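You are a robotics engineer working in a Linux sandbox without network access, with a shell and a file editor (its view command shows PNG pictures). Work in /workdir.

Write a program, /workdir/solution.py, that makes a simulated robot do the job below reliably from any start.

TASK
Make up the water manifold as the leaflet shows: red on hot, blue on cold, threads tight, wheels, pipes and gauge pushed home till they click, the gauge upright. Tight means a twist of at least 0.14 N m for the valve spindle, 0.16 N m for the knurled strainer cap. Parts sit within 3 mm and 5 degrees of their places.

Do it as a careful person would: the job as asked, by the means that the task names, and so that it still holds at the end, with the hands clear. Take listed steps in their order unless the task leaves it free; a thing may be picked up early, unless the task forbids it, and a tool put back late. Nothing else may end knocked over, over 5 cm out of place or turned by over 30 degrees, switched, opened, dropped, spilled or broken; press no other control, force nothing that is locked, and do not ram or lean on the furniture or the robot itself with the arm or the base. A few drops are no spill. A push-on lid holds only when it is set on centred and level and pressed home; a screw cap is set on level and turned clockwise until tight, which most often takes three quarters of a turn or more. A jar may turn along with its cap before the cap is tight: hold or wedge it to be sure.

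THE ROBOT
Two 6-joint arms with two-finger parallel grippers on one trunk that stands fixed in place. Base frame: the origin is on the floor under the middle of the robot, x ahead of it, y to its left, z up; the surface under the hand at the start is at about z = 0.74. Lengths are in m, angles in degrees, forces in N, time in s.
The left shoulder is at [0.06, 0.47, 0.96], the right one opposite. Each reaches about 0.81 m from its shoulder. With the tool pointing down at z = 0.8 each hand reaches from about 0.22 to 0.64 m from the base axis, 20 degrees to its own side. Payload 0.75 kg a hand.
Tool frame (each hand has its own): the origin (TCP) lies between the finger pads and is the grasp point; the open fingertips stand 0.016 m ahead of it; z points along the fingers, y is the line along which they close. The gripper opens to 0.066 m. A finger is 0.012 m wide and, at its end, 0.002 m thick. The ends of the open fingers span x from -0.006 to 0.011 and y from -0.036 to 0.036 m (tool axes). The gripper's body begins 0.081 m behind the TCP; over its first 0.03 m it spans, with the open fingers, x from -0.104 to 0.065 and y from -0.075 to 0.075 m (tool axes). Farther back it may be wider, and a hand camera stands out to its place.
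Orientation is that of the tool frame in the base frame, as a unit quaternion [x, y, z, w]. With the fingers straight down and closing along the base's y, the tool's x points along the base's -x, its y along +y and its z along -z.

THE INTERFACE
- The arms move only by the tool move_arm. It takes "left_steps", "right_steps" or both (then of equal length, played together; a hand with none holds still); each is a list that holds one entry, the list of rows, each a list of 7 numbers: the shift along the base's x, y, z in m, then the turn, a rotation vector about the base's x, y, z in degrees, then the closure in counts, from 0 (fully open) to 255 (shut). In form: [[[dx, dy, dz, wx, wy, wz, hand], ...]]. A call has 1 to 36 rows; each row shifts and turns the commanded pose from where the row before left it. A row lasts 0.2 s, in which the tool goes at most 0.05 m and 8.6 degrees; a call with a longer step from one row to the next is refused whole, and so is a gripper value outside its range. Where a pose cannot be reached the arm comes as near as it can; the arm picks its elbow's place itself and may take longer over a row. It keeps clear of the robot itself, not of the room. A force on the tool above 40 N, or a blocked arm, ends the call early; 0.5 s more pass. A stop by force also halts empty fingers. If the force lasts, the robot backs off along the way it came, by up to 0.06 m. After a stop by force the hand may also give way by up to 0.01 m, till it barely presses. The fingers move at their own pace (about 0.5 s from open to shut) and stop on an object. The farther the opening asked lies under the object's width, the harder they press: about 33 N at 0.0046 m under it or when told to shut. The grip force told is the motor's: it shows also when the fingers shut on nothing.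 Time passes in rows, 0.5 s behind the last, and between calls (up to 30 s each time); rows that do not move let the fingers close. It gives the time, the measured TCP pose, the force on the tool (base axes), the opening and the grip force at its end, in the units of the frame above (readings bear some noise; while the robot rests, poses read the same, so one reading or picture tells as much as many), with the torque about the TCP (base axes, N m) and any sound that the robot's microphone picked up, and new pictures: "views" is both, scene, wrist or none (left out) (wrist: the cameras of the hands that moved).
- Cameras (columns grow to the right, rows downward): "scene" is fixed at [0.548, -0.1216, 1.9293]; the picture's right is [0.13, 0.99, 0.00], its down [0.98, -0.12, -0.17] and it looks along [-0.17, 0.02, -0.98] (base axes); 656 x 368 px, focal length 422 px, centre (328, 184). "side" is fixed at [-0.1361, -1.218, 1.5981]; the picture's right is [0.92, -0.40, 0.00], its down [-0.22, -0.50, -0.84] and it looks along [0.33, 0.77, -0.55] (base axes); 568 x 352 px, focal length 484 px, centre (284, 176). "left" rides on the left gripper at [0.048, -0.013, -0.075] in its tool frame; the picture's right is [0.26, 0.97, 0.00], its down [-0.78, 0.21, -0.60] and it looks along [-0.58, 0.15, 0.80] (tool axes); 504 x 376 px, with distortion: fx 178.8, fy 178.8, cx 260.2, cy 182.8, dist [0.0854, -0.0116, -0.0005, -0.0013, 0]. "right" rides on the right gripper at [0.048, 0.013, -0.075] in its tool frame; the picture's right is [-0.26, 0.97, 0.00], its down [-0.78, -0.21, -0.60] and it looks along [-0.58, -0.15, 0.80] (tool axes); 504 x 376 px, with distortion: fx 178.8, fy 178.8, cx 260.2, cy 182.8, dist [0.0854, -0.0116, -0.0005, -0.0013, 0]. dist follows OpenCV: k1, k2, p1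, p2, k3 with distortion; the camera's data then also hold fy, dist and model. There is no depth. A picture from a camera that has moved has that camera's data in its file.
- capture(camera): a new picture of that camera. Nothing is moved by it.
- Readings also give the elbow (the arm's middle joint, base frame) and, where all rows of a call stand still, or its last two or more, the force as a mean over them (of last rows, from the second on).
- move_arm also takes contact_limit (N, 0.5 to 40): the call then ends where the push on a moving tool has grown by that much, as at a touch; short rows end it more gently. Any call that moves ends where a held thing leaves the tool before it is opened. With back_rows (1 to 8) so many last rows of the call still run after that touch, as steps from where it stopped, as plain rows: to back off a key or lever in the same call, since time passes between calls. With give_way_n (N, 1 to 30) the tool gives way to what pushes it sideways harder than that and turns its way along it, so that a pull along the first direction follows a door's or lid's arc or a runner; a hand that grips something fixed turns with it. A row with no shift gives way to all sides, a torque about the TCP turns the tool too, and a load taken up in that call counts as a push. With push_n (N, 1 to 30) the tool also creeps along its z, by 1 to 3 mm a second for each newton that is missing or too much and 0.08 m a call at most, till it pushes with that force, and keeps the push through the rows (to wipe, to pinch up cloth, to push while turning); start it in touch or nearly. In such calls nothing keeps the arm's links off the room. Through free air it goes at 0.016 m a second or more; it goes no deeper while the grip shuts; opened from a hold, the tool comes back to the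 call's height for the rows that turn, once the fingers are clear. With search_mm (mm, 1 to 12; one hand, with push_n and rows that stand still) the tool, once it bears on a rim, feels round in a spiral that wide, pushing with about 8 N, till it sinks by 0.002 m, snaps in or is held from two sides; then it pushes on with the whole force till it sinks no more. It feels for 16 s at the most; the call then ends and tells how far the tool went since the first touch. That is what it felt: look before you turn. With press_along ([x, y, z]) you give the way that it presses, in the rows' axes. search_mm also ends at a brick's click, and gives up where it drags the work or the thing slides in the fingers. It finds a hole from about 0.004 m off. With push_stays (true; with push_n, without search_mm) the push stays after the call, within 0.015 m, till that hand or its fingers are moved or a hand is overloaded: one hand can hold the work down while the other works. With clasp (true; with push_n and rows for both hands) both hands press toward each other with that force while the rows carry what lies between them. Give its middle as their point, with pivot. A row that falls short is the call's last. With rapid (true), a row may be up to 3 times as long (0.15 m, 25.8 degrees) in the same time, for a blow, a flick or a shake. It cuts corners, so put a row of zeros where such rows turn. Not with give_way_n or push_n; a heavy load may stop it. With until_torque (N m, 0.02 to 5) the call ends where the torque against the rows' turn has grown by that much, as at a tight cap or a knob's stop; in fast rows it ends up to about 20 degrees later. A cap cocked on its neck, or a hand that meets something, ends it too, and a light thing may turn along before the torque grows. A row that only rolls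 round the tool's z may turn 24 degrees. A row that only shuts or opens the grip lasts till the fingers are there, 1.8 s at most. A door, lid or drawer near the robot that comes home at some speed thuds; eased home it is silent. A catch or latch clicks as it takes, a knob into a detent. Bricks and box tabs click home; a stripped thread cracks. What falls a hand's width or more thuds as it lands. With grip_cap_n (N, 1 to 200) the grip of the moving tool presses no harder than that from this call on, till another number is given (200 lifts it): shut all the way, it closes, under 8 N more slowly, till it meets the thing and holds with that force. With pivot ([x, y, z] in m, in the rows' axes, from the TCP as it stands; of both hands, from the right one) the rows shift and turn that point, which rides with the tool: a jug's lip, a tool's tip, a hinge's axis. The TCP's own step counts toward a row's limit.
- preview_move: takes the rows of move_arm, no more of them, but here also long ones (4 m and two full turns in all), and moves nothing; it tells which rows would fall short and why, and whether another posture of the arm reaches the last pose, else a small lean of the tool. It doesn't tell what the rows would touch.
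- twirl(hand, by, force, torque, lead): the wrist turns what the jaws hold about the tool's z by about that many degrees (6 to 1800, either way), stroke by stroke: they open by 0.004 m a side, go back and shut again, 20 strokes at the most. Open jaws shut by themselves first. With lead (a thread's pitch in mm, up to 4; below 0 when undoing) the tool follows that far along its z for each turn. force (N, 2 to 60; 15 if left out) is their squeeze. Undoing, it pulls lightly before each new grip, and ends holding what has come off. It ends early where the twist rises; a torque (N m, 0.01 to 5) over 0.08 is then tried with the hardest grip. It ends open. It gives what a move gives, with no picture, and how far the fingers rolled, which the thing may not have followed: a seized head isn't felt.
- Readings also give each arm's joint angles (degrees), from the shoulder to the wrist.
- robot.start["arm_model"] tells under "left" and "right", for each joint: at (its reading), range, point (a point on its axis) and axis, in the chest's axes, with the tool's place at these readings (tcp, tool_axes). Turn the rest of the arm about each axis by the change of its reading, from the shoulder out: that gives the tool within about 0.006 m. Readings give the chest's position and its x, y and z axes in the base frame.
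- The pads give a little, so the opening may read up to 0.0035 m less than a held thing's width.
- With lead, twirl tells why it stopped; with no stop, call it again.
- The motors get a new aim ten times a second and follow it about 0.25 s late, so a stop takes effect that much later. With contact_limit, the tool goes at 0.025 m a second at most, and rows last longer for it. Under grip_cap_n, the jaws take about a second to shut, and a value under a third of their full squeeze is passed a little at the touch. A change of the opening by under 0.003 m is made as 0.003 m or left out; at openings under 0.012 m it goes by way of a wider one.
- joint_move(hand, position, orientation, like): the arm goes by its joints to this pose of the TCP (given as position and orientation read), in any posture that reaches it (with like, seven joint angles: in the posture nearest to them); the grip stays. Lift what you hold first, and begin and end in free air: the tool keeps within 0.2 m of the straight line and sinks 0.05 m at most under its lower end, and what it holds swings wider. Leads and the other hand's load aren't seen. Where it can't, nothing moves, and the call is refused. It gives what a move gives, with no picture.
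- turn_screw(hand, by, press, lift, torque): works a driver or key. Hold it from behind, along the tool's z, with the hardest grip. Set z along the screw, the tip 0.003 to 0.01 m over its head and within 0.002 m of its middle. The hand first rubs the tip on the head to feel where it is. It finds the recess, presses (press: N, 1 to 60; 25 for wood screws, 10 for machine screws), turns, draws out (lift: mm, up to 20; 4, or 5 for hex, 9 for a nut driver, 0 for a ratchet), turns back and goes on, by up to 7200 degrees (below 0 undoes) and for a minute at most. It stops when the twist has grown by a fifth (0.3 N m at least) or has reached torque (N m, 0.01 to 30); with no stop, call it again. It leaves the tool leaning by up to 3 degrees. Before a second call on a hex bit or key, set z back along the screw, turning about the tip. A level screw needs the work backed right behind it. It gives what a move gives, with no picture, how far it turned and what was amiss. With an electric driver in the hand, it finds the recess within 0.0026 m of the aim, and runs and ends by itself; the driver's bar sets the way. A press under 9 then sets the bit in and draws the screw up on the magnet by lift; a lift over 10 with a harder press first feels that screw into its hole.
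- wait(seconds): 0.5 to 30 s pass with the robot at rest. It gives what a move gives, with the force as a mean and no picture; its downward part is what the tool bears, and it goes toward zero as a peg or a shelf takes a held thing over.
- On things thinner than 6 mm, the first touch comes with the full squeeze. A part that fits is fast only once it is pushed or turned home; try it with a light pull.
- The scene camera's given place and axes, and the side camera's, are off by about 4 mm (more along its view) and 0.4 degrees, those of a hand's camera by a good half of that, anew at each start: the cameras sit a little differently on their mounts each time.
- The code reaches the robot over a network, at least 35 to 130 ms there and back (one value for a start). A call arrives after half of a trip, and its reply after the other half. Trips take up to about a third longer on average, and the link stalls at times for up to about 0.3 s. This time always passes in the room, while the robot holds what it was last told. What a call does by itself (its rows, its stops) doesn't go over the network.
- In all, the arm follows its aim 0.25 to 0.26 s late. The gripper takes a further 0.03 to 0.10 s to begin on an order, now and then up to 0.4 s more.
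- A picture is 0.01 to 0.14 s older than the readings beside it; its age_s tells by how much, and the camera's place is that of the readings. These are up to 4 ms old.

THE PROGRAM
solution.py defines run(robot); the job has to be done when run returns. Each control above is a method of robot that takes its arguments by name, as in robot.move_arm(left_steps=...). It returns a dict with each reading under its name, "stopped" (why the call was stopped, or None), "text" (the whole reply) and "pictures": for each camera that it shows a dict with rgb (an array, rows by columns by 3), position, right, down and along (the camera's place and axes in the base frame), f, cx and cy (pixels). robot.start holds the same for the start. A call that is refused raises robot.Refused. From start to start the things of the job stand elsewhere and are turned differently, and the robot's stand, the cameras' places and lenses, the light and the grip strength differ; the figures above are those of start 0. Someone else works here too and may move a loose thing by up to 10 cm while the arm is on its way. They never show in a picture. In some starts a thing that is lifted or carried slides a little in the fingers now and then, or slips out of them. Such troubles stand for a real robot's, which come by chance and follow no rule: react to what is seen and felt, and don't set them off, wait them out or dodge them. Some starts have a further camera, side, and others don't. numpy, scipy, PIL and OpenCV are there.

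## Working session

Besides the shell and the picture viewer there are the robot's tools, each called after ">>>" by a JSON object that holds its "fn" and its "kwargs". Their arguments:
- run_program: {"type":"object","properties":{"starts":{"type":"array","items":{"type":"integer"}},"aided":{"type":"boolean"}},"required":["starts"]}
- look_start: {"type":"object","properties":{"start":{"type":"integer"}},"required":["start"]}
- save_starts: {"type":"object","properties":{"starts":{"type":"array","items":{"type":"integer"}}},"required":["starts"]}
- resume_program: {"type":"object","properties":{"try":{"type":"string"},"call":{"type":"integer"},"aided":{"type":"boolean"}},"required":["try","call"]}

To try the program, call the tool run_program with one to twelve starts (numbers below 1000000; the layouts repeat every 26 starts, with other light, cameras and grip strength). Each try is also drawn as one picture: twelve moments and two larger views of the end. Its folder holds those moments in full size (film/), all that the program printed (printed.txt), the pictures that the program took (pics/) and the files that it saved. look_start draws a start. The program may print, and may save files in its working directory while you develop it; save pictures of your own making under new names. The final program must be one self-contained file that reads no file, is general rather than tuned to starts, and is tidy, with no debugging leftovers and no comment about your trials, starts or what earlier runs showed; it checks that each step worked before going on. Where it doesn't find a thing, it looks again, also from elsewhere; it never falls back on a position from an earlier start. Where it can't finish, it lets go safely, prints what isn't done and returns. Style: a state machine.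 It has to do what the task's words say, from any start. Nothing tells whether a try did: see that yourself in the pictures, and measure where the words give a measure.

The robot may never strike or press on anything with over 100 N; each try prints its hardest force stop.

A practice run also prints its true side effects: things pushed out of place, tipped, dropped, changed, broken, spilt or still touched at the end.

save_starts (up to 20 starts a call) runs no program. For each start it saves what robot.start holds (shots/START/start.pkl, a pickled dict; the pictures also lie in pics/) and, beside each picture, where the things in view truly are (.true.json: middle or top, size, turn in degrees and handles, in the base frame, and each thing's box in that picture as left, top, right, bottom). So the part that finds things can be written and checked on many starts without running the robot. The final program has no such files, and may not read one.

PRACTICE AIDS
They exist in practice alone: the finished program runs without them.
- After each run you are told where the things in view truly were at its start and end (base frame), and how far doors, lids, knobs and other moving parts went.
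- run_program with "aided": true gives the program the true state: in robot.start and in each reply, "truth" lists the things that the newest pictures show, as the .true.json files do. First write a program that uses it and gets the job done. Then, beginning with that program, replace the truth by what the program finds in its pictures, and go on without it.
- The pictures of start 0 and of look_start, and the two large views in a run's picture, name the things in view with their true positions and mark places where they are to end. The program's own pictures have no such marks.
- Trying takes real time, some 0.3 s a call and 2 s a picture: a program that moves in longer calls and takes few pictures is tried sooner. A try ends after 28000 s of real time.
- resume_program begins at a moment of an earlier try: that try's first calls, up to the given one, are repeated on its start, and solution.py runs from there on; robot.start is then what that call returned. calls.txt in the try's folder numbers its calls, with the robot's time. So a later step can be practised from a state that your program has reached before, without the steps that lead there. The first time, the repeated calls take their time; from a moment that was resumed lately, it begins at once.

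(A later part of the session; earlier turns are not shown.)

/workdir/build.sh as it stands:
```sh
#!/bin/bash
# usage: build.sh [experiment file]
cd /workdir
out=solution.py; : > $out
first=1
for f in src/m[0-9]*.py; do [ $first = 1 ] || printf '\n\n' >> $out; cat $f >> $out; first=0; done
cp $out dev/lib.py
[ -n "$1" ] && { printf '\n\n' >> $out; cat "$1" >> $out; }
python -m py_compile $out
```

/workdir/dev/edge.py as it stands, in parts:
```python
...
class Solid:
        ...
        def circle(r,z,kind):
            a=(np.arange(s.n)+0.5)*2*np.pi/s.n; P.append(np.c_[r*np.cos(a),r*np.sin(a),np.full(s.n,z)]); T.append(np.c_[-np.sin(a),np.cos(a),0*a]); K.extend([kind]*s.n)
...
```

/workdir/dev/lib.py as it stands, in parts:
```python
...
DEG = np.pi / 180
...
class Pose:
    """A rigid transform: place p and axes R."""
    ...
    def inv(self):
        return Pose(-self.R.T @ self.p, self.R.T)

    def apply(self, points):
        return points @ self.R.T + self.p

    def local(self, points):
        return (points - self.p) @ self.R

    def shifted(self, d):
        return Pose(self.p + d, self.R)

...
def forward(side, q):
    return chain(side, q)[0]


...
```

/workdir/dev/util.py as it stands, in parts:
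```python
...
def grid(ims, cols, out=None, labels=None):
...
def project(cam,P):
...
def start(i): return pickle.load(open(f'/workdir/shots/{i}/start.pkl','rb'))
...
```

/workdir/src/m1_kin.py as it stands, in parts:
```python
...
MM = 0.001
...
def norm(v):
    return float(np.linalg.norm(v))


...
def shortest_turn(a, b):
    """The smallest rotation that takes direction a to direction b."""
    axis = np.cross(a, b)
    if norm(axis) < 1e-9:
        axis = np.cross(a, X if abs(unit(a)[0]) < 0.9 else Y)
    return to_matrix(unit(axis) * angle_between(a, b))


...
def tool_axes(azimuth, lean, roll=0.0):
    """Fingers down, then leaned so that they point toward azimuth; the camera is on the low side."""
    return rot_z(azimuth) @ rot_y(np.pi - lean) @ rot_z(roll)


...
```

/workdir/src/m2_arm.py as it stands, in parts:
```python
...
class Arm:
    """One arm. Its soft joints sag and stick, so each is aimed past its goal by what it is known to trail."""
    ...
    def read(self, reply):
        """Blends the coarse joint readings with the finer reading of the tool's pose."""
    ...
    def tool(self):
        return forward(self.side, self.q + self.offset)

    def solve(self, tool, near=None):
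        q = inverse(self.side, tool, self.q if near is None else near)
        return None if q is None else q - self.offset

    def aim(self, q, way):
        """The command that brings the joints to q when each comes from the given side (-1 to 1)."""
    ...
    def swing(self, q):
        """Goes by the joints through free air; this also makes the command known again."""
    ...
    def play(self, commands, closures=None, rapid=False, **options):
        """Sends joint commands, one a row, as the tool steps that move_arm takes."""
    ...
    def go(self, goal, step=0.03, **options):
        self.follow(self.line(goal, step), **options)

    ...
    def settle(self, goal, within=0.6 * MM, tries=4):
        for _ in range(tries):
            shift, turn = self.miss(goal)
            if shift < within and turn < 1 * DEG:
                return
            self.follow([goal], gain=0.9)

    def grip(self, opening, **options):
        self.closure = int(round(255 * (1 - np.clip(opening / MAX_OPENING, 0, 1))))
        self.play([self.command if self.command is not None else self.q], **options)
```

```bash
cd /workdir; ls runs; cat runs/*_start1/printed.txt | tail -90
```

```text
003_start13
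004_start0
005_start0
006_start0
007_start0
007_start1
007_start2
 step 8.2 dp [ 0.51  0.28 -0.4 ] dq [-0.01  0.13 -0.14 -0.02 -0.02 -0.06] way [ 1.  1.  1. -1. -1.  1.] None
swing 9.6 dp [-1.65  0.23  0.79] dq [ 0.21 -0.41  0.55 -0.39 -0.39  0.62] way [-1. -1.  1.  1. -1. -1.] None
go 10.8 dp [-2.16 -1.2  -1.81] dq [ 0.07 -0.37  1.03 -0.13 -0.8   0.33] way [-1.  1.  1.  1. -1. -1.] None
 fix 11.5 dp [-0.77  0.49 -1.29] dq [ 0.07 -0.02  0.34  0.16 -0.41 -0.28] way [-1.  1. -1.  1.  1. -1.] None
 fix 12.3 dp [ 0.79 -0.03  1.11] dq [-0.07  0.06 -0.34  0.07  0.33 -0.05] way [-1.  0. -1. -1.  1.  1.] None
 fix 13.1 dp [-0.21 -1.52  0.61] dq [-0.09 -0.23  0.26 -0.16 -0.07 -0.08] way [ 1. -1.  1. -1. -1.  1.] None
 step 13.8 dp [-0.02  0.   -0.1 ] dq [ 0.09 -0.01  0.03 -0.39 -0.07  0.29] way [-1.  1.  1.  1. -1. -1.] None
 step 14.6 dp [0.78 0.98 1.8 ] dq [-0.07  0.11 -0.56  0.44  0.55 -0.08] way [-1.  0. -1.  1.  1. -1.] None
swing 16.4 dp [-0.87  1.12 -3.81] dq [ 0.2  -0.07  0.83 -0.22 -0.73 -0.04] way [ 1.  1. -1. -1.  1. -1.] None
go 17.6 dp [-1.29 -1.47 -8.8 ] dq [-0.02  0.04  1.43  0.08 -0.9  -0.46] way [-1.  1.  1.  1. -1. -1.] None
 fix 18.3 dp [-0.39 -0.9   0.4 ] dq [-0.01 -0.77  1.51  0.05 -1.12 -0.03] way [ 0. -1. -1. -1.  1.  1.] None
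 fix 19.1 dp [-1.56 -1.97 -0.71] dq [-0.   -0.8   1.62 -0.04 -0.71  0.06] way [ 0.  1. -1. -1.  1.  0.] None
 fix 19.8 dp [-1.88 -2.39 -4.3 ] dq [-0.01 -0.28  1.11 -0.12 -0.13  0.08] way [ 0.  1. -1.  1.  1. -1.] None
 step 20.7 dp [-1.68 -0.93 -3.4 ] dq [-0.03  0.01  0.48  0.24  0.1   0.01] way [-1. -1.  1.  1. -1. -1.] None
 step 21.6 dp [-0.24  0.3   0.21] dq [-0.   -0.01 -0.    0.13  0.    0.  ] way [ 0.  0. -1. -1. -1.  0.] None
swing 23.6 dp [3.12 2.96 0.92] dq [ 0.16  0.78 -1.34 -0.07  0.91 -0.17] way [-1. -1.  1. -1. -1.  1.] None
go 24.8 dp [ 2.4   1.73 -1.69] dq [ 0.05  0.78 -0.87 -0.01  0.49 -0.18] way [-1.  1.  1.  1. -1. -1.] None
 fix 25.5 dp [ 2.22  1.36 -1.08] dq [ 0.    0.6  -0.69  0.08  0.32  0.21] way [-1. -1.  1.  0. -1.  1.] None
 fix 26.3 dp [0.5  0.02 0.73] dq [ 0.04  0.   -0.17 -0.31  0.16  0.44] way [ 0. -1.  1. -1. -1. -1.] None
 fix 27.1 dp [0.93 0.33 0.72] dq [ 0.05 -0.02 -0.01 -0.31 -0.3  -0.27] way [-1.  0.  1.  1. -1. -1.] None
 step 27.9 dp [-1.3  -0.02 -2.91] dq [ 0.04  0.33 -0.08  0.1   0.45  0.27] way [ 1.  1.  1.  1. -1.  1.] None
 step 28.6 dp [-0.09 -0.39 -0.49] dq [-0.06  0.06 -0.04  0.09  0.14  0.05] way [-1. -1.  1. -1. -1. -1.] None
swing 30.2 dp [1.17 1.88 2.3 ] dq [ 0.02  0.22 -0.73  0.08  0.28  0.02] way [ 1.  1. -1.  1.  1. -1.] None
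go 31.3 dp [ 1.06  0.87 -1.29] dq [ 0.02  0.25 -0.11 -0.13 -0.34  0.2 ] way [ 0.  1.  1.  1. -1. -1.] None
 fix 32.1 dp [-1.67 -0.95 -0.78] dq [ 0.01 -0.09  0.17  0.13  0.36 -0.23] way [ 0. -1.  1.  1.  1. -1.] None
 fix 32.8 dp [2.37 3.29 6.  ] dq [ 0.03 -0.08 -0.71  0.13 -0.22 -0.24] way [ 0.  1. -1. -1. -1.  1.] None
 fix 33.7 dp [-0.74 -1.82 -1.41] dq [ 0.02  0.    0.07 -0.46  0.48  0.39] way [-1.  1.  1. -1.  1.  1.] None
 step 34.5 dp [1.26 1.57 0.81] dq [ 0.05  0.17 -0.33 -0.11 -0.19  0.27] way [ 1.  1. -1.  1. -1. -1.] None
 step 35.4 dp [-1.08 -0.89 -1.2 ] dq [-0.04 -0.14  0.47  0.3  -0.23 -0.61] way [-1. -1.  1.  1.  1. -1.] None
swing 36.8 dp [1.34 1.35 1.71] dq [ 0.26  0.12 -0.53 -0.63  0.2   0.56] way [-1. -1.  1.  1.  1. -1.] None
go 37.9 dp [ 2.03 -0.23  2.32] dq [ 0.02  0.03 -0.57 -0.72  0.33  0.79] way [-1.  1.  1.  1. -1. -1.] None
 fix 38.7 dp [0.84 0.47 1.01] dq [-0.03  0.01 -0.16  0.25  0.04 -0.15] way [ 0.  0.  1.  1. -1. -1.] None
 fix 39.5 dp [ 0.03 -0.24 -0.59] dq [-0.06  0.03  0.13  0.27 -0.18 -0.21] way [ 1.  0.  1. -1. -1.  1.] None
 fix 40.3 dp [-1.07 -0.35 -0.8 ] dq [-0.03 -0.    0.09 -0.02  0.21 -0.  ] way [ 1.  0. -1. -1.  1.  1.] None
 step 41.0 dp [-1.78 -0.47 -0.2 ] dq [-0.12 -0.24  0.42  0.57 -0.02 -0.95] way [ 1.  1.  1.  1. -1. -1.] None
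 step 41.8 dp [ 0.82 -0.94  0.31] dq [-0.07 -0.01 -0.04 -0.26 -0.12  0.13] way [ 1.  1. -1. -1.  0.  1.] None
[[ 0.12  0.02 -0.27  0.24 -0.11  0.77]
 [ 0.28  0.12 -0.32 -0.6  -0.25 -0.09]]
swing 45.5 dp [-1.04  0.53 -2.81] dq [-0.1   0.1   0.23  0.33  0.03 -0.36] way [-1.  1. -1. -1. -1.  1.] None
go 46.6 dp [ 1.27  0.72 -0.19] dq [ 0.06  0.21 -0.42  0.39  0.37 -0.34] way [ 1.  1.  1. -1. -1.  1.] None
 fix 47.4 dp [-0.84 -0.26  1.31] dq [-0.05 -0.18  0.05 -0.02  0.13  0.25] way [-1. -1.  1. -1. -1.  1.] None
 fix 48.1 dp [ 0.96 -0.29  2.49] dq [ 0.04 -0.23  0.06 -0.13 -0.34  0.24] way [ 1.  1. -1.  0. -1. -1.] None
 fix 49.0 dp [-0.33  0.82 -2.01] dq [ 0.02  0.14  0.04  0.15  0.14 -0.09] way [-1.  1. -1.  1.  1. -1.] None
 step 49.7 dp [-1.61 -0.21 -0.11] dq [-0.11 -0.06  0.02  0.1   0.35 -0.16] way [ 1.  1.  1. -1. -1.  1.] None
 step 50.5 dp [ 0.34 -0.9  -1.3 ] dq [-0.06  0.15  0.06 -0.08 -0.4  -0.14] way [ 1.  1.  0. -1. -1.  1.] None
swing 52.0 dp [ 0.18 -0.64 -1.  ] dq [ 0.09  0.2  -0.2  -0.5   0.07  0.42] way [-1. -1.  1.  1.  1. -1.] None
go 53.2 dp [ 0.37 -0.92  0.19] dq [ 0.08  0.25 -0.59 -0.79  0.57  0.63] way [-1.  1.  1.  1. -1. -1.] None
 fix 54.0 dp [ 0.36  0.06 -1.6 ] dq [ 0.01  0.24 -0.09  0.09  0.03 -0.17] way [-1. -1.  1.  1. -1. -1.] None
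 fix 54.9 dp [-1.13  0.06 -1.99] dq [ 0.    0.06  0.23 -0.3  -0.15  0.22] way [ 0. -1.  1. -1.  0.  1.] None
 fix 55.6 dp [ 0.44 -0.64  1.32] dq [ 0.05 -0.09 -0.06 -0.27 -0.15  0.14] way [ 0. -1. -1.  1.  1. -1.] None
 step 56.4 dp [0.08 0.32 1.5 ] dq [-0.05 -0.25  0.23  0.48 -0.23 -0.84] way [ 1.  1.  1.  1. -1. -1.] None
 step 57.4 dp [ 0.46  0.74 -1.59] dq [ 0.08  0.29 -0.29 -0.11  0.44  0.11] way [ 1.  1. -1. -1.  1.  1.] None
swing 58.5 dp [-0.54  0.12 -1.6 ] dq [-0.17 -0.01  0.34  0.57 -0.29 -0.25] way [ 0.  1. -1. -1.  1.  1.] None
go 59.6 dp [2.14 0.55 0.51] dq [ 0.13  0.17 -0.36  0.21  0.1  -0.08] way [ 1.  1.  1. -1. -1. -1.] None
 fix 60.6 dp [-0.36 -0.35 -1.2 ] dq [-0.03  0.12 -0.   -0.09 -0.01  0.2 ] way [-1. -1.  1. -1. -1.  1.] None
 fix 61.5 dp [-1.56 -0.56 -0.9 ] dq [-0.21 -0.05  0.24  0.29 -0.08 -0.21] way [ 0. -1.  0.  1.  0. -1.] None
 fix 62.2 dp [-1.13 -1.28  0.7 ] dq [-0.13 -0.15  0.19 -0.17 -0.26  0.12] way [ 1.  1. -1. -1.  1.  1.] None
 step 63.0 dp [-1.4  -0.56 -1.48] dq [-0.09 -0.07  0.46 -0.15 -0.48 -0.2 ] way [ 1.  1.  1.  1. -1.  0.] None
 step 63.8 dp [-0.44  1.46 -2.49] dq [ 0.12  0.11  0.19 -0.17  0.09 -0.01] way [ 1.  1. -1.  1.  1.  1.] None
swing 64.9 dp [0.67 0.08 0.19] dq [ 0.04  0.12 -0.25  0.02  0.15  0.2 ] way [-1.  1. -1.  0.  1. -1.] None
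go 66.1 dp [-0.3  -0.45  0.8 ] dq [-0.18  0.05 -0.28  0.54  0.36 -0.15] way [-1.  1.  1.  1. -1. -1.] None
 fix 66.8 dp [0.97 0.16 0.3 ] dq [ 0.03  0.06 -0.11  0.17 -0.06 -0.11] way [ 1. -1.  1. -1. -1.  1.] None
 fix 67.6 dp [0.08 0.06 1.21] dq [ 0.02 -0.15  0.08 -0.04 -0.09 -0.22] way [-1. -1.  1. -1.  1.  1.] None
 fix 68.3 dp [ 1.55 -1.11  0.81] dq [ 0.05  0.38 -0.84 -0.17  0.42  0.34] way [ 0.  1. -1.  1.  1.  1.] None
 step 69.1 dp [ 1.48 -0.64  3.8 ] dq [ 0.05  0.01 -0.68 -0.07  0.43 -0.07] way [ 1.  1.  1.  0. -1.  1.] None
 step 69.8 dp [-1.21  0.46 -2.  ] dq [-0.07 -0.    0.3   0.15 -0.01 -0.33] way [-1.  0.  1.  1. -1.  1.] None
swing 70.8 dp [-0.01  0.69 -0.21] dq [ 0.17 -0.27  0.55 -0.41 -0.54  0.39] way [-1. -1. -1.  1.  1. -1.] None
go 72.2 dp [ 0.12 -0.52  3.89] dq [ 0.17 -0.43  0.11 -0.77 -0.27  1.1 ] way [-1.  1.  1.  1. -1. -1.] None
 fix 73.0 dp [ 0.16  0.51 -0.6 ] dq [ 0.06  0.02  0.06 -0.04 -0.02  0.29] way [-1.  1. -1.  1.  1. -1.] None
 fix 73.7 dp [-0.   -0.02 -0.19] dq [ 0.01  0.02  0.   -0.05 -0.01  0.2 ] way [-1.  0. -1.  1.  0. -1.] None
 fix 74.5 dp [ 0.65 -0.28  0.41] dq [-0.    0.03 -0.06  0.14 -0.14 -0.5 ] way [ 0.  0.  0.  1.  0. -1.] None
 step 75.2 dp [-1.16  0.09  0.8 ] dq [-0.07 -0.23  0.25  0.02  0.02  0.29] way [-1.  1. -1.  0. -1.  1.] None
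 step 76.0 dp [-0.39  0.32 -2.11] dq [-0.08  0.15  0.11  0.33  0.01 -0.29] way [ 1.  1. -1.  0.  0. -1.] None
swing 77.3 dp [1.38 0.67 1.13] dq [ 0.19 -0.05 -0.09 -0.1  -0.08  0.02] way [ 1. -1.  1. -1. -1.  1.] None
go 78.4 dp [ 0.65 -0.09  1.51] dq [ 0.   -0.17  0.09  0.26 -0.27  0.02] way [-1.  1.  1.  1. -1. -1.] None
 fix 79.2 dp [ 0.57 -1.    0.7 ] dq [ 0.04 -0.02 -0.01 -0.23 -0.36  0.3 ] way [ 0.  1. -1. -1.  1.  0.] None
 fix 80.0 dp [-0.24  0.22 -0.28] dq [ 0.02  0.02 -0.02 -0.15  0.12  0.28] way [-1.  0.  0.  1.  1. -1.] None
 fix 80.7 dp [-0.02 -0.11  0.  ] dq [ 0.02 -0.01  0.01 -0.13 -0.05  0.21] way [ 0.  0.  0.  1. -1. -1.] None
 step 81.5 dp [-0.48  0.9   0.32] dq [ 0.09 -0.21  0.26 -0.22 -0.12  0.17] way [-1.  1.  1.  1. -1. -1.] None
 step 82.2 dp [-0.99  0.53 -2.48] dq [-0.1   0.13  0.26  0.37 -0.09 -0.37] way [-1.  1. -1.  1.  1. -1.] None
[[ 0.09 -0.05 -0.17  0.35  0.16  0.04]
 [ 0.11 -0.18 -0.07  0.02 -0.16 -0.24]]
real 56.27206206321716
0.066 0 0.066 86.9
0.05 62 0.0501 87.9
0.036 116 0.036 88.7
0.024 162 0.0241 89.7
0.012 209 0.012 90.9
0 255 0.0 92.4
real 81.59557962417603 107.7
```

```bash
cd /workdir/dev; ls ../runs/007_start0/pics/*.png | tail -20; python -c "
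from util import *
fs=sorted(glob.glob('../runs/007_start0/pics/*.png'))[4:]
grid([f for f in fs if 'right' in f or 'left' in f],4,'../v/a.png',[os.path.basename(f) for f in fs if 'right' in f or 'left' in f])
"
```

```text
../runs/007_start0/pics/000_left.png
../runs/007_start0/pics/000_right.png
../runs/007_start0/pics/000_scene.png
../runs/007_start0/pics/000_side.png
../runs/007_start0/pics/106_right.png
../runs/007_start0/pics/108_right.png
../runs/007_start0/pics/110_right.png
../runs/007_start0/pics/112_right.png
../runs/007_start0/pics/115_right.png
../runs/007_start0/pics/117_right.png
../runs/007_start0/pics/122_left.png
../runs/007_start0/pics/123_side.png
../runs/007_start0/pics/126_left.png
../runs/007_start0/pics/127_side.png
../runs/007_start0/pics/131_left.png
../runs/007_start0/pics/132_side.png
../runs/007_start0/pics/135_left.png
../runs/007_start0/pics/136_side.png
```

View /workdir/v/a.png

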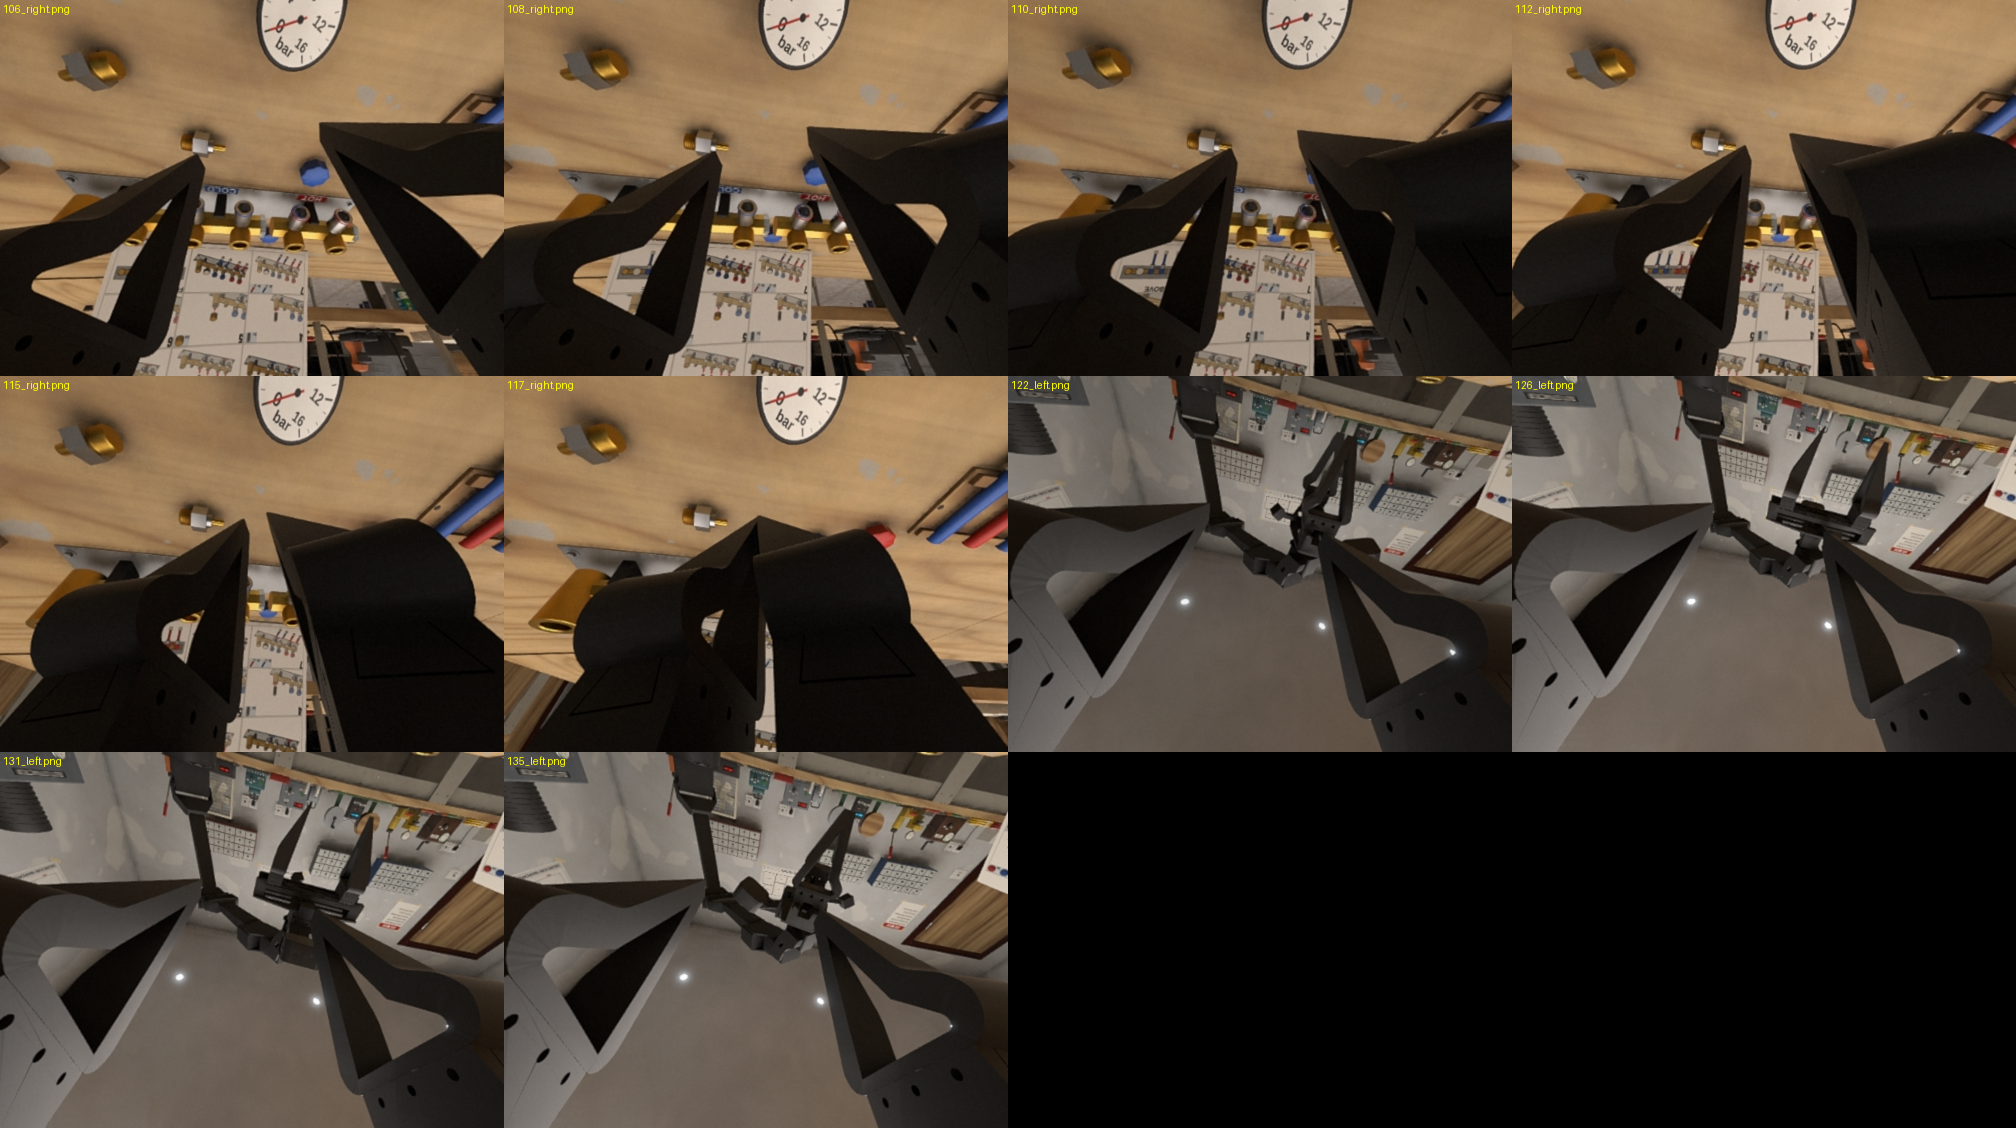

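```bash
cd /workdir/dev; cat > grip.py <<'E'
from util import *
import lib
from lib import Pose,forward,DEG
log=pickle.load(open('../runs/007_start0/log.pkl','rb'))
offR=np.radians([0.71,-0.05,0.03,-1.38,-0.12,-3.78]); offL=np.radians([-0.98,0.38,-0.42,3.0,1.48,2.21])
ims=[]
for k,plane,val in ((0,'xz',0.036),(2,'yz',0),(6,'xz',-0.036),(6,'xz',0)):
    pic,qr,ql=log[k]
    Lr=forward('left',ql); Lt=forward('left',ql+offL); C=Pose(pic['position'],np.array([pic['right'],pic['down'],pic['along']]).T)
    C=Lt@(Lr.inv()@C).shifted(np.array([1.12,0.78,-3.87])/1000); cam=dict(pic,position=C.p,right=C.R[:,0],down=C.R[:,1],along=C.R[:,2])
    T=forward('right',qr+offR); print(T.local(C.p))
    u,v=np.meshgrid(np.arange(-0.13,0.13,0.0005),np.arange(-0.24,0.03,0.0005))
    P=np.stack([u,0*u+val,v],-1) if plane=='xz' else np.stack([0*u+val,u,v],-1)
    uv=project(cam,T.apply(P)).astype(np.float32)-0.5
    im=cv2.remap(pic['rgb'],uv[...,0],uv[...,1],cv2.INTER_CUBIC); im=(255*(im/255.)**0.55).astype(np.uint8)
    for a in range(-120,130,20):
        for b in range(-240,30,20):
            cv2.circle(im,((a+130)*2,(b+240)*2),1 if a and b else 2,(255,0,0) if a and b else (0,255,0),-1)
    ims.append(im)
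grid(ims,4,'../v/a.png')
E
python grip.py
```

```text
[0.05389235 0.2566544  0.01527113]
[ 0.2559412  -0.05563647  0.01743872]
[-0.00980042 -0.26143785  0.01745711]
[-0.00980042 -0.26143785  0.01745711]
```

View /workdir/v/a.png

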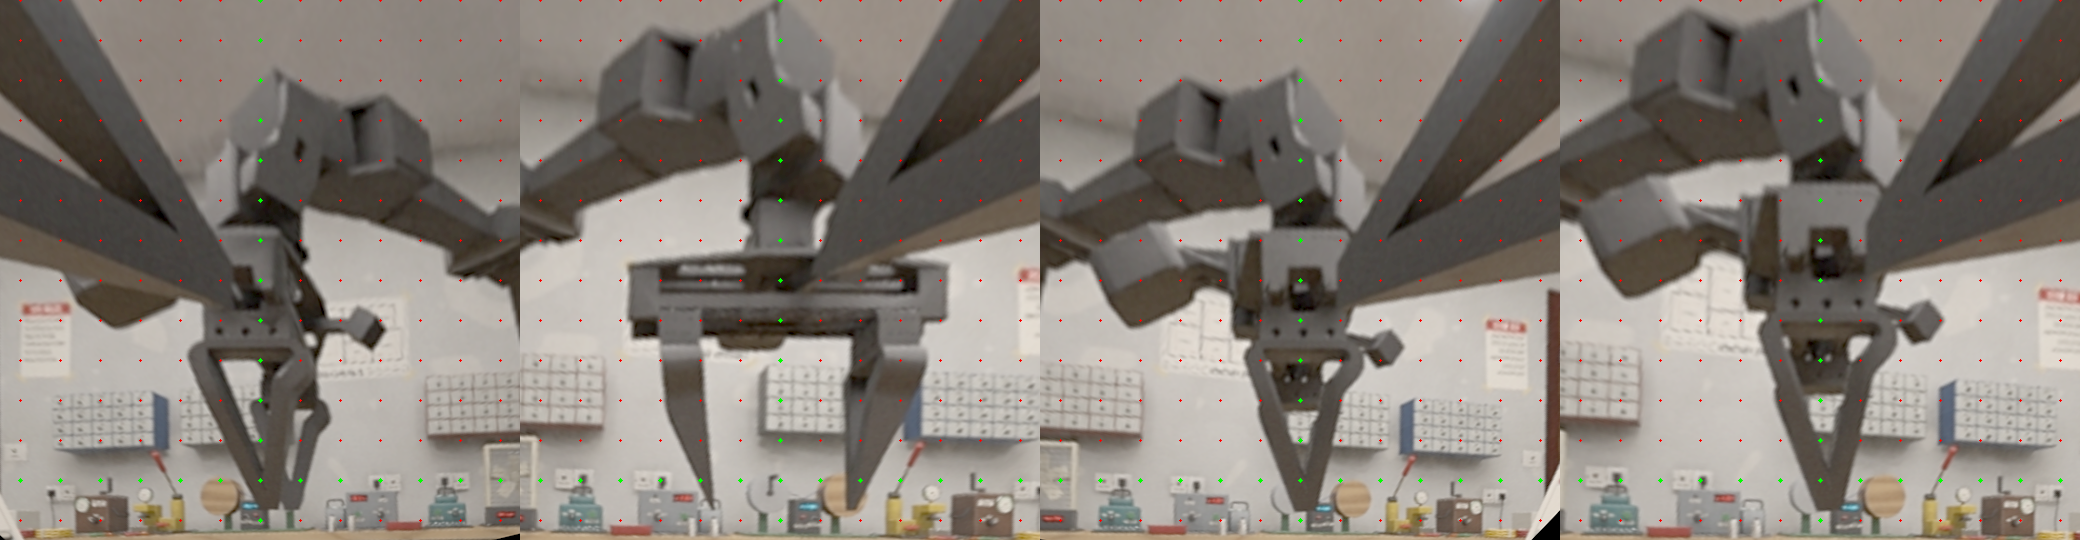

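```bash
cd /workdir; cat > exp/common.py <<'E'
import pickle, time
np.set_printoptions(precision=2,suppress=True,linewidth=200)
ORG={'right':np.array([0.5136,0.0566,0.74]),'left':np.array([0.5136,0.0566,0.74])}
def arms(robot):
    R=Arm(robot,'right'); L=Arm(robot,'left')
    R.offset=np.radians([0.71,-0.05,0.03,-1.38,-0.12,-3.78]); L.offset=np.radians([-0.98,0.38,-0.42,3.0,1.48,2.21])
    return R,L
def near(reply,name,p):
    ts=[t for t in reply.get('truth',[]) if name in t['name']]
    return min(ts,key=lambda t:norm(np.array(t['centre'])-p)) if ts else None
def tell(t): return None if t is None else (t['centre'],t['yaw'],t['tilt'])
def other(r): return {k:v for k,v in r.items() if not k.startswith(('left','right','chest')) and k not in('pictures','text','truth','t','stopped')}
def safe(f,*a,**k):
    try: return f(*a,**k)
    except Trouble as e: print('  trouble',e)
E
cat > exp/e2.py <<'E'
exec(open('/workdir/exp/common.py').read())
def run(robot):
    R,L=arms(robot); log=[]
    print(str(robot.start['truth'])[:300])
    L.swing(L.solve(Pose([0.25,0.5,1.02],tool_axes(0,0))))
    q0=R.solve(Pose([0.5,-0.1,0.92],tool_axes(40*DEG,25*DEG))); R.swing(q0); print(np.degrees(q0))
    c0=R.aim(q0,np.zeros(6))
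    for j,amp in ((0,0.4),(2,0.8),(4,0.8),(1,1.8)):
        out=[]
        for k in [1,2,3,4,5,4,3,2,1,0,-1,-2,-3,-4,-5,-4,-3,-2,-1,0]:
            c=c0.copy(); c[j]+=k/5*amp*DEG; R.play([c]); out.append(np.degrees(R.q-q0)); log.append(('stair',j,c,R.q.copy(),R.force,R.torque))
        print(j); print(np.array(out).T)
    t=near(robot.start,'spindle',np.array([0.345,-0.228,0.75])); a=(t['yaw']+90)*DEG; s=np.array([np.cos(a),np.sin(a),0])
    hexc=np.array(t['centre'])+s*3*MM
    A=tool_axes(a,25*DEG,np.pi); G=Pose(hexc-A@np.array([2.5,0,8])*MM,A)
    R.grip(0.045)
    R.swing(R.solve(G.shifted(Z*0.12))); R.go(G.shifted(-G.axis*0.07)); robot.capture(camera='right')
    R.go(G.shifted(-G.axis*0.025)); R.settle(G.shifted(-G.axis*0.025)); robot.capture(camera='right')
    R.go(G,step=0.01); R.settle(G,1*MM); print('at grasp',(R.tool.p-G.p)*1000,R.force); robot.capture(camera='right')
    R.grip(0); print('opening',R.opening,other(R.reply)); r=robot.capture(camera='right'); print(tell(near(r,'spindle',hexc)))
    held=R.tool.inv()@Pose(hexc,shortest_turn(Z,-s))
    R.go(R.tool.shifted(Z*0.2)); r=robot.capture(camera='right'); print(tell(near(r,'spindle',R.tool.p)),(R.tool@held).p,R.opening)
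    boss=ORG['right']+[0,-0.21,0.078]
    A=tool_axes(35*DEG,65*DEG); A=shortest_turn((A@held.R)[:,2],Z)@A
    def at(h): return Pose(boss+Z*(h+0.020)-A@held.p,A)
    R.swing(R.solve(at(0.1))); R.go(at(0.02)); R.settle(at(0.02)); print(np.degrees(R.q))
    r=robot.capture(camera='right'); t=near(r,'spindle',R.tool.p); print(tell(t),(R.tool@held).p); robot.capture(camera='side')
    R.go(at(0.005),step=0.008); R.settle(at(0.005))
    r=robot.capture(camera='right'); t=near(r,'spindle',R.tool.p); print(tell(t),(R.tool@held).p)
    for h in (2,-1,-4,-7,-10,-13):
        safe(R.follow,[at(h*MM)],gain=0); r=robot.capture(camera='right')
        print(h,((R.tool@held).p-boss)*1000-[0,0,20],R.force,R.torque,tell(near(r,'spindle',R.tool.p)),other(R.reply))
    pickle.dump((log,held.p,held.R,[{k:v for k,v in a.__dict__.items() if k not in('robot','reply')} for a in (R,L)]),open('log.pkl','wb'))
E
./build.sh exp/e2.py
```

```text
(no output)
```

>>> {"fn": "run_program", "kwargs": {"starts": [0], "aided": true}}

```text
start 0: the program crashed; ended at 78 s after 96 calls; force stops 0; side effects: mani spindle2 is still touched; picture: runs/008_start0/film.png
truly, at the start (base frame, m): mesh strainer middle [0.333, -0.505, 0.787], turned -75.0 degrees; valve spindle middle [0.387, -0.593, 0.752], turned -112.0 degrees; red handwheel middle [0.399, 0.068, 0.751], turned 72.0 degrees; red pipe tail middle [0.337, 0.187, 0.754], turned -90.0 degrees; valve spindle middle [0.333, -0.313, 0.752], turned -141.0 degrees; red handwheel middle [0.605, 0.26, 0.751], turned -49.0 degrees; red pipe tail middle [0.337, 0.281, 0.754], turned -90.0 degrees; valve spindle middle [0.345, -0.228, 0.752], turned 23.0 degrees; blue handwheel middle [0.608, -0.023, 0.751], turned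 -150.0 degrees; blue pipe tail middle [0.337, 0.137, 0.754], turned -90.0 degrees; valve spindle middle [0.401, -0.144, 0.752], turned 178.0 degrees; blue handwheel middle [0.424, -0.002, 0.751], turned 32.0 degrees; blue pipe tail middle [0.337, 0.235, 0.754], turned -90.0 degrees; knurled strainer cap middle [0.433, -0.487, 0.773], turned -116.0 degrees; pressure gauge middle [0.281, -0.08, 0.763], turned 68.0 degrees
truly, at the end (base frame, m): mesh strainer middle [0.333, -0.505, 0.787], turned -75.0 degrees; valve spindle middle [0.387, -0.593, 0.752], turned -112.0 degrees; red handwheel middle [0.399, 0.068, 0.751], turned 72.0 degrees; red pipe tail middle [0.337, 0.187, 0.754], turned -90.0 degrees; valve spindle middle [0.333, -0.313, 0.752], turned -141.0 degrees; red handwheel middle [0.605, 0.26, 0.751], turned -49.0 degrees; red pipe tail middle [0.337, 0.281, 0.754], turned -90.0 degrees; valve spindle middle [0.346, -0.228, 0.951], turned 23.0 degrees; blue handwheel middle [0.608, -0.023, 0.751], turned -150.0 degrees; blue pipe tail middle [0.337, 0.137, 0.754], turned -90.0 degrees; valve spindle middle [0.401, -0.144, 0.752], turned 178.0 degrees; blue handwheel middle [0.424, -0.002, 0.751], turned 32.0 degrees; blue pipe tail middle [0.337, 0.235, 0.754], turned -90.0 degrees; knurled strainer cap middle [0.433, -0.487, 0.773], turned -116.0 degrees; pressure gauge middle [0.281, -0.08, 0.763], turned 68.0 degrees; folded orange t-shirt middle [0.445, 0.688, 0.769], turned -89.0 degrees
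 0.15  0.15  0.4   0.3   0.29 -0.03 -0.19 -0.45 -0.45 -0.51 -0.51 -0.43 -0.42 -0.42]
 [-0.17 -0.17 -0.16 -0.16 -0.16 -0.16 -0.16 -0.16 -0.15 -0.13 -0.17 -0.25 -0.26 -0.27 -0.27 -0.24 -0.24 -0.28 -0.28 -0.28]]
1
[[-0.   -0.04 -0.02  0.02 -0.    0.01  0.02  0.02 -0.01  0.01 -0.02 -0.01 -0.01 -0.02 -0.03 -0.02 -0.02 -0.02 -0.03 -0.  ]
 [-0.07 -0.08 -0.05  0.2   0.47  0.51  0.49  0.49  0.49  0.48  0.48  0.45  0.41  0.06 -0.42 -0.44 -0.44 -0.46 -0.48 -0.49]
 [-0.02 -0.04 -0.05  0.04  0.07  0.03  0.06  0.01 -0.01  0.01  0.    0.    0.02  0.   -0.02 -0.03 -0.03 -0.05 -0.03 -0.01]
 [-0.2  -0.03 -0.11 -0.11 -0.09 -0.12  0.18  0.16  0.27  0.17  0.25 -0.11  0.1   0.07  0.09  0.   -0.01 -0.01 -0.02 -0.11]
 [-0.34  0.07 -0.13 -0.03 -0.1  -0.02  0.08  0.31  0.3  -0.19 -0.11 -0.09 -0.1  -0.06 -0.09 -0.11  0.18  0.23  0.07  0.06]
 [-0.17 -0.16 -0.14 -0.12 -0.12 -0.15 -0.27 -0.26 -0.35 -0.38 -0.4   0.16  0.06  0.04  0.07  0.05  0.05  0.05  0.05  0.07]]
at grasp [-0.28 -0.12 -0.18] [-5.6 -5.   5.4]
opening 0.0264 {}
([0.346, -0.227, 0.752], 23.0, 90)
([0.346, -0.228, 0.951], 23.0, 90) [ 0.34 -0.23  0.95] 0.0264
Traceback (most recent call last):
  File "solution.py", line 229, in swing
    self.read(self.robot.joint_move(hand=self.side, position=tool.p.tolist(), like=like.tolist(),
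              ~~~~~~~~~~~~~~~~~~~~~^^^^^^^^^^^^^^^^^^^^^^^^^^^^^^^^^^^^^^^^^^^^^^^^^^^^^^^^^^^^^^
Refused: it found no way there; nothing moved

During handling of the above exception, another exception occurred:

Traceback (most recent call last):
  File "solution.py", line 334, in run
    R.swing(R.solve(at(0.1))); R.go(at(0.02)); R.settle(at(0.02)); print(np.degrees(R.q))
    ~~~~~~~^^^^^^^^^^^^^^^^^^
  File "solution.py", line 232, in swing
    raise Trouble(f'the {self.side} arm cannot swing there ({why})')
<run_path>.Trouble: the right arm cannot swing there (it found no way there; nothing moved)
```

```bash
cd /workdir; head -32 runs/008*/printed.txt; cd dev;  python -c "
from util import *
fs=sorted(glob.glob('../runs/008_start0/pics/*right.png'))[1:]
grid(fs[:12],4,'../v/a.png',[os.path.basename(f) for f in fs])
"
```

```text
[{'name': 'mesh strainer', 'centre': [0.333, -0.505, 0.787], 'size': [0.023, 0.023, 0.055], 'yaw': -75.0, 'tilt': 0, 'foot_top_z': [0.76, 0.815]}, {'name': 'valve spindle', 'centre': [0.387, -0.593, 0.752], 'size': [0.028, 0.024, 0.046], 'yaw': -112.0, 'tilt': 90, 'foot_top_z': [0.74, 0.764]}, {'nam
[39.36 30.53 76.42  1.34 48.19  3.87]
0
[[-0.04  0.01  0.04  0.17  0.27  0.27  0.28  0.25  0.24  0.11  0.09 -0.06 -0.09 -0.25 -0.37 -0.39 -0.4  -0.4  -0.3  -0.22]
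 [ 0.19  0.19  0.16  0.17  0.16  0.17  0.15  0.16  0.13  0.1   0.11  0.11  0.1   0.12  0.09  0.07  0.06  0.07  0.09  0.07]
 [-0.21 -0.21 -0.14 -0.13 -0.11 -0.11 -0.1  -0.1  -0.06 -0.03 -0.04 -0.04 -0.04 -0.05 -0.05 -0.04 -0.04 -0.08 -0.11 -0.09]
 [ 0.17  0.06  0.04 -0.03 -0.13 -0.11 -0.13 -0.12 -0.12 -0.05 -0.06  0.04  0.06  0.17  0.24  0.24  0.26  0.29  0.26  0.07]
 [ 0.   -0.01 -0.11 -0.11 -0.1  -0.07 -0.09 -0.1  -0.13 -0.12 -0.12 -0.12 -0.12 -0.13 -0.12 -0.11 -0.11 -0.03  0.01  0.  ]
 [-0.19 -0.16 -0.08  0.04  0.22  0.24  0.23  0.15  0.15 -0.05 -0.05 -0.26 -0.33 -0.35 -0.37 -0.38 -0.38 -0.23 -0.06 -0.15]]
2
[[-0.04 -0.05 -0.05 -0.05 -0.   -0.02 -0.    0.    0.    0.01  0.01  0.01  0.02  0.01  0.    0.01  0.01  0.01  0.01 -0.  ]
 [ 0.06  0.04  0.05  0.06  0.07  0.05  0.06  0.04  0.03  0.02  0.02  0.02  0.02  0.03 -0.    0.    0.    0.01  0.02 -0.02]
 [-0.09 -0.04  0.09  0.5   0.66  0.65  0.6   0.55  0.26  0.16  0.11 -0.47 -0.56 -0.61 -0.87 -0.89 -0.63 -0.65 -0.52 -0.35]
 [-0.04 -0.04 -0.04 -0.05 -0.16 -0.14  0.07  0.07  0.06  0.07  0.05  0.05  0.07  0.09  0.08  0.08  0.07  0.05  0.06  0.09]
 [ 0.02 -0.01  0.   -0.08 -0.1   0.26  0.02  0.01  0.05  0.09  0.09  0.36  0.35  0.35  0.42  0.27 -0.11 -0.04 -0.03 -0.02]
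 [-0.16 -0.17 -0.19 -0.16 -0.05 -0.05 -0.14 -0.14 -0.15 -0.15 -0.15 -0.16 -0.16 -0.16 -0.16 -0.17 -0.14 -0.17 -0.17 -0.16]]
4
[[-0.01 -0.01 -0.01 -0.01 -0.02 -0.02 -0.02 -0.02  0.    0.01  0.01  0.01  0.01  0.02  0.01  0.01  0.01 -0.   -0.01 -0.01]
 [-0.02 -0.01 -0.01 -0.03 -0.02 -0.05 -0.05 -0.05 -0.03 -0.04 -0.03 -0.06 -0.07 -0.04 -0.05 -0.06 -0.06 -0.06 -0.08 -0.07]
 [-0.11 -0.14 -0.06 -0.02  0.01  0.06  0.04  0.04  0.   -0.   -0.03 -0.16 -0.13 -0.16 -0.17 -0.13 -0.13 -0.12 -0.11 -0.11]
 [ 0.04  0.05  0.07  0.06  0.06  0.06  0.06  0.06  0.03 -0.01 -0.03  0.19  0.25  0.24  0.24  0.25  0.25  0.26  0.26  0.26]
 [-0.08  0.08  0.08  0.1   0.1   0.08  0.15  0.15  0.4   0.3   0.29 -0.03 -0.19 -0.45 -0.45 -0.51 -0.51 -0.43 -0.42 -0.42]
 [-0.17 -0.17 -0.16 -0.16 -0.16 -0.16 -0.16 -0.16 -0.15 -0.13 -0.17 -0.25 -0.26 -0.27 -0.27 -0.24 -0.24 -0.28 -0.28 -0.28]]
1
[[-0.   -0.04 -0.02  0.02 -0.    0.01  0.02  0.02 -0.01  0.01 -0.02 -0.01 -0.01 -0.02 -0.03 -0.02 -0.02 -0.02 -0.03 -0.  ]
 [-0.07 -0.08 -0.05  0.2   0.47  0.51  0.49  0.49  0.49  0.48  0.48  0.45  0.41  0.06 -0.42 -0.44 -0.44 -0.46 -0.48 -0.49]
 [-0.02 -0.04 -0.05  0.04  0.07  0.03  0.06  0.01 -0.01  0.01  0.    0.    0.02  0.   -0.02 -0.03 -0.03 -0.05 -0.03 -0.01]
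 [-0.2  -0.03 -0.11 -0.11 -0.09 -0.12  0.18  0.16  0.27  0.17  0.25 -0.11  0.1   0.07  0.09  0.   -0.01 -0.01 -0.02 -0.11]
 [-0.34  0.07 -0.13 -0.03 -0.1  -0.02  0.08  0.31  0.3  -0.19 -0.11 -0.09 -0.1  -0.06 -0.09 -0.11  0.18  0.23  0.07  0.06]
 [-0.17 -0.16 -0.14 -0.12 -0.12 -0.15 -0.27 -0.26 -0.35 -0.38 -0.4   0.16  0.06  0.04  0.07  0.05  0.05  0.05  0.05  0.07]]
at grasp [-0.28 -0.12 -0.18] [-5.6 -5.   5.4]
opening 0.0264 {}
```

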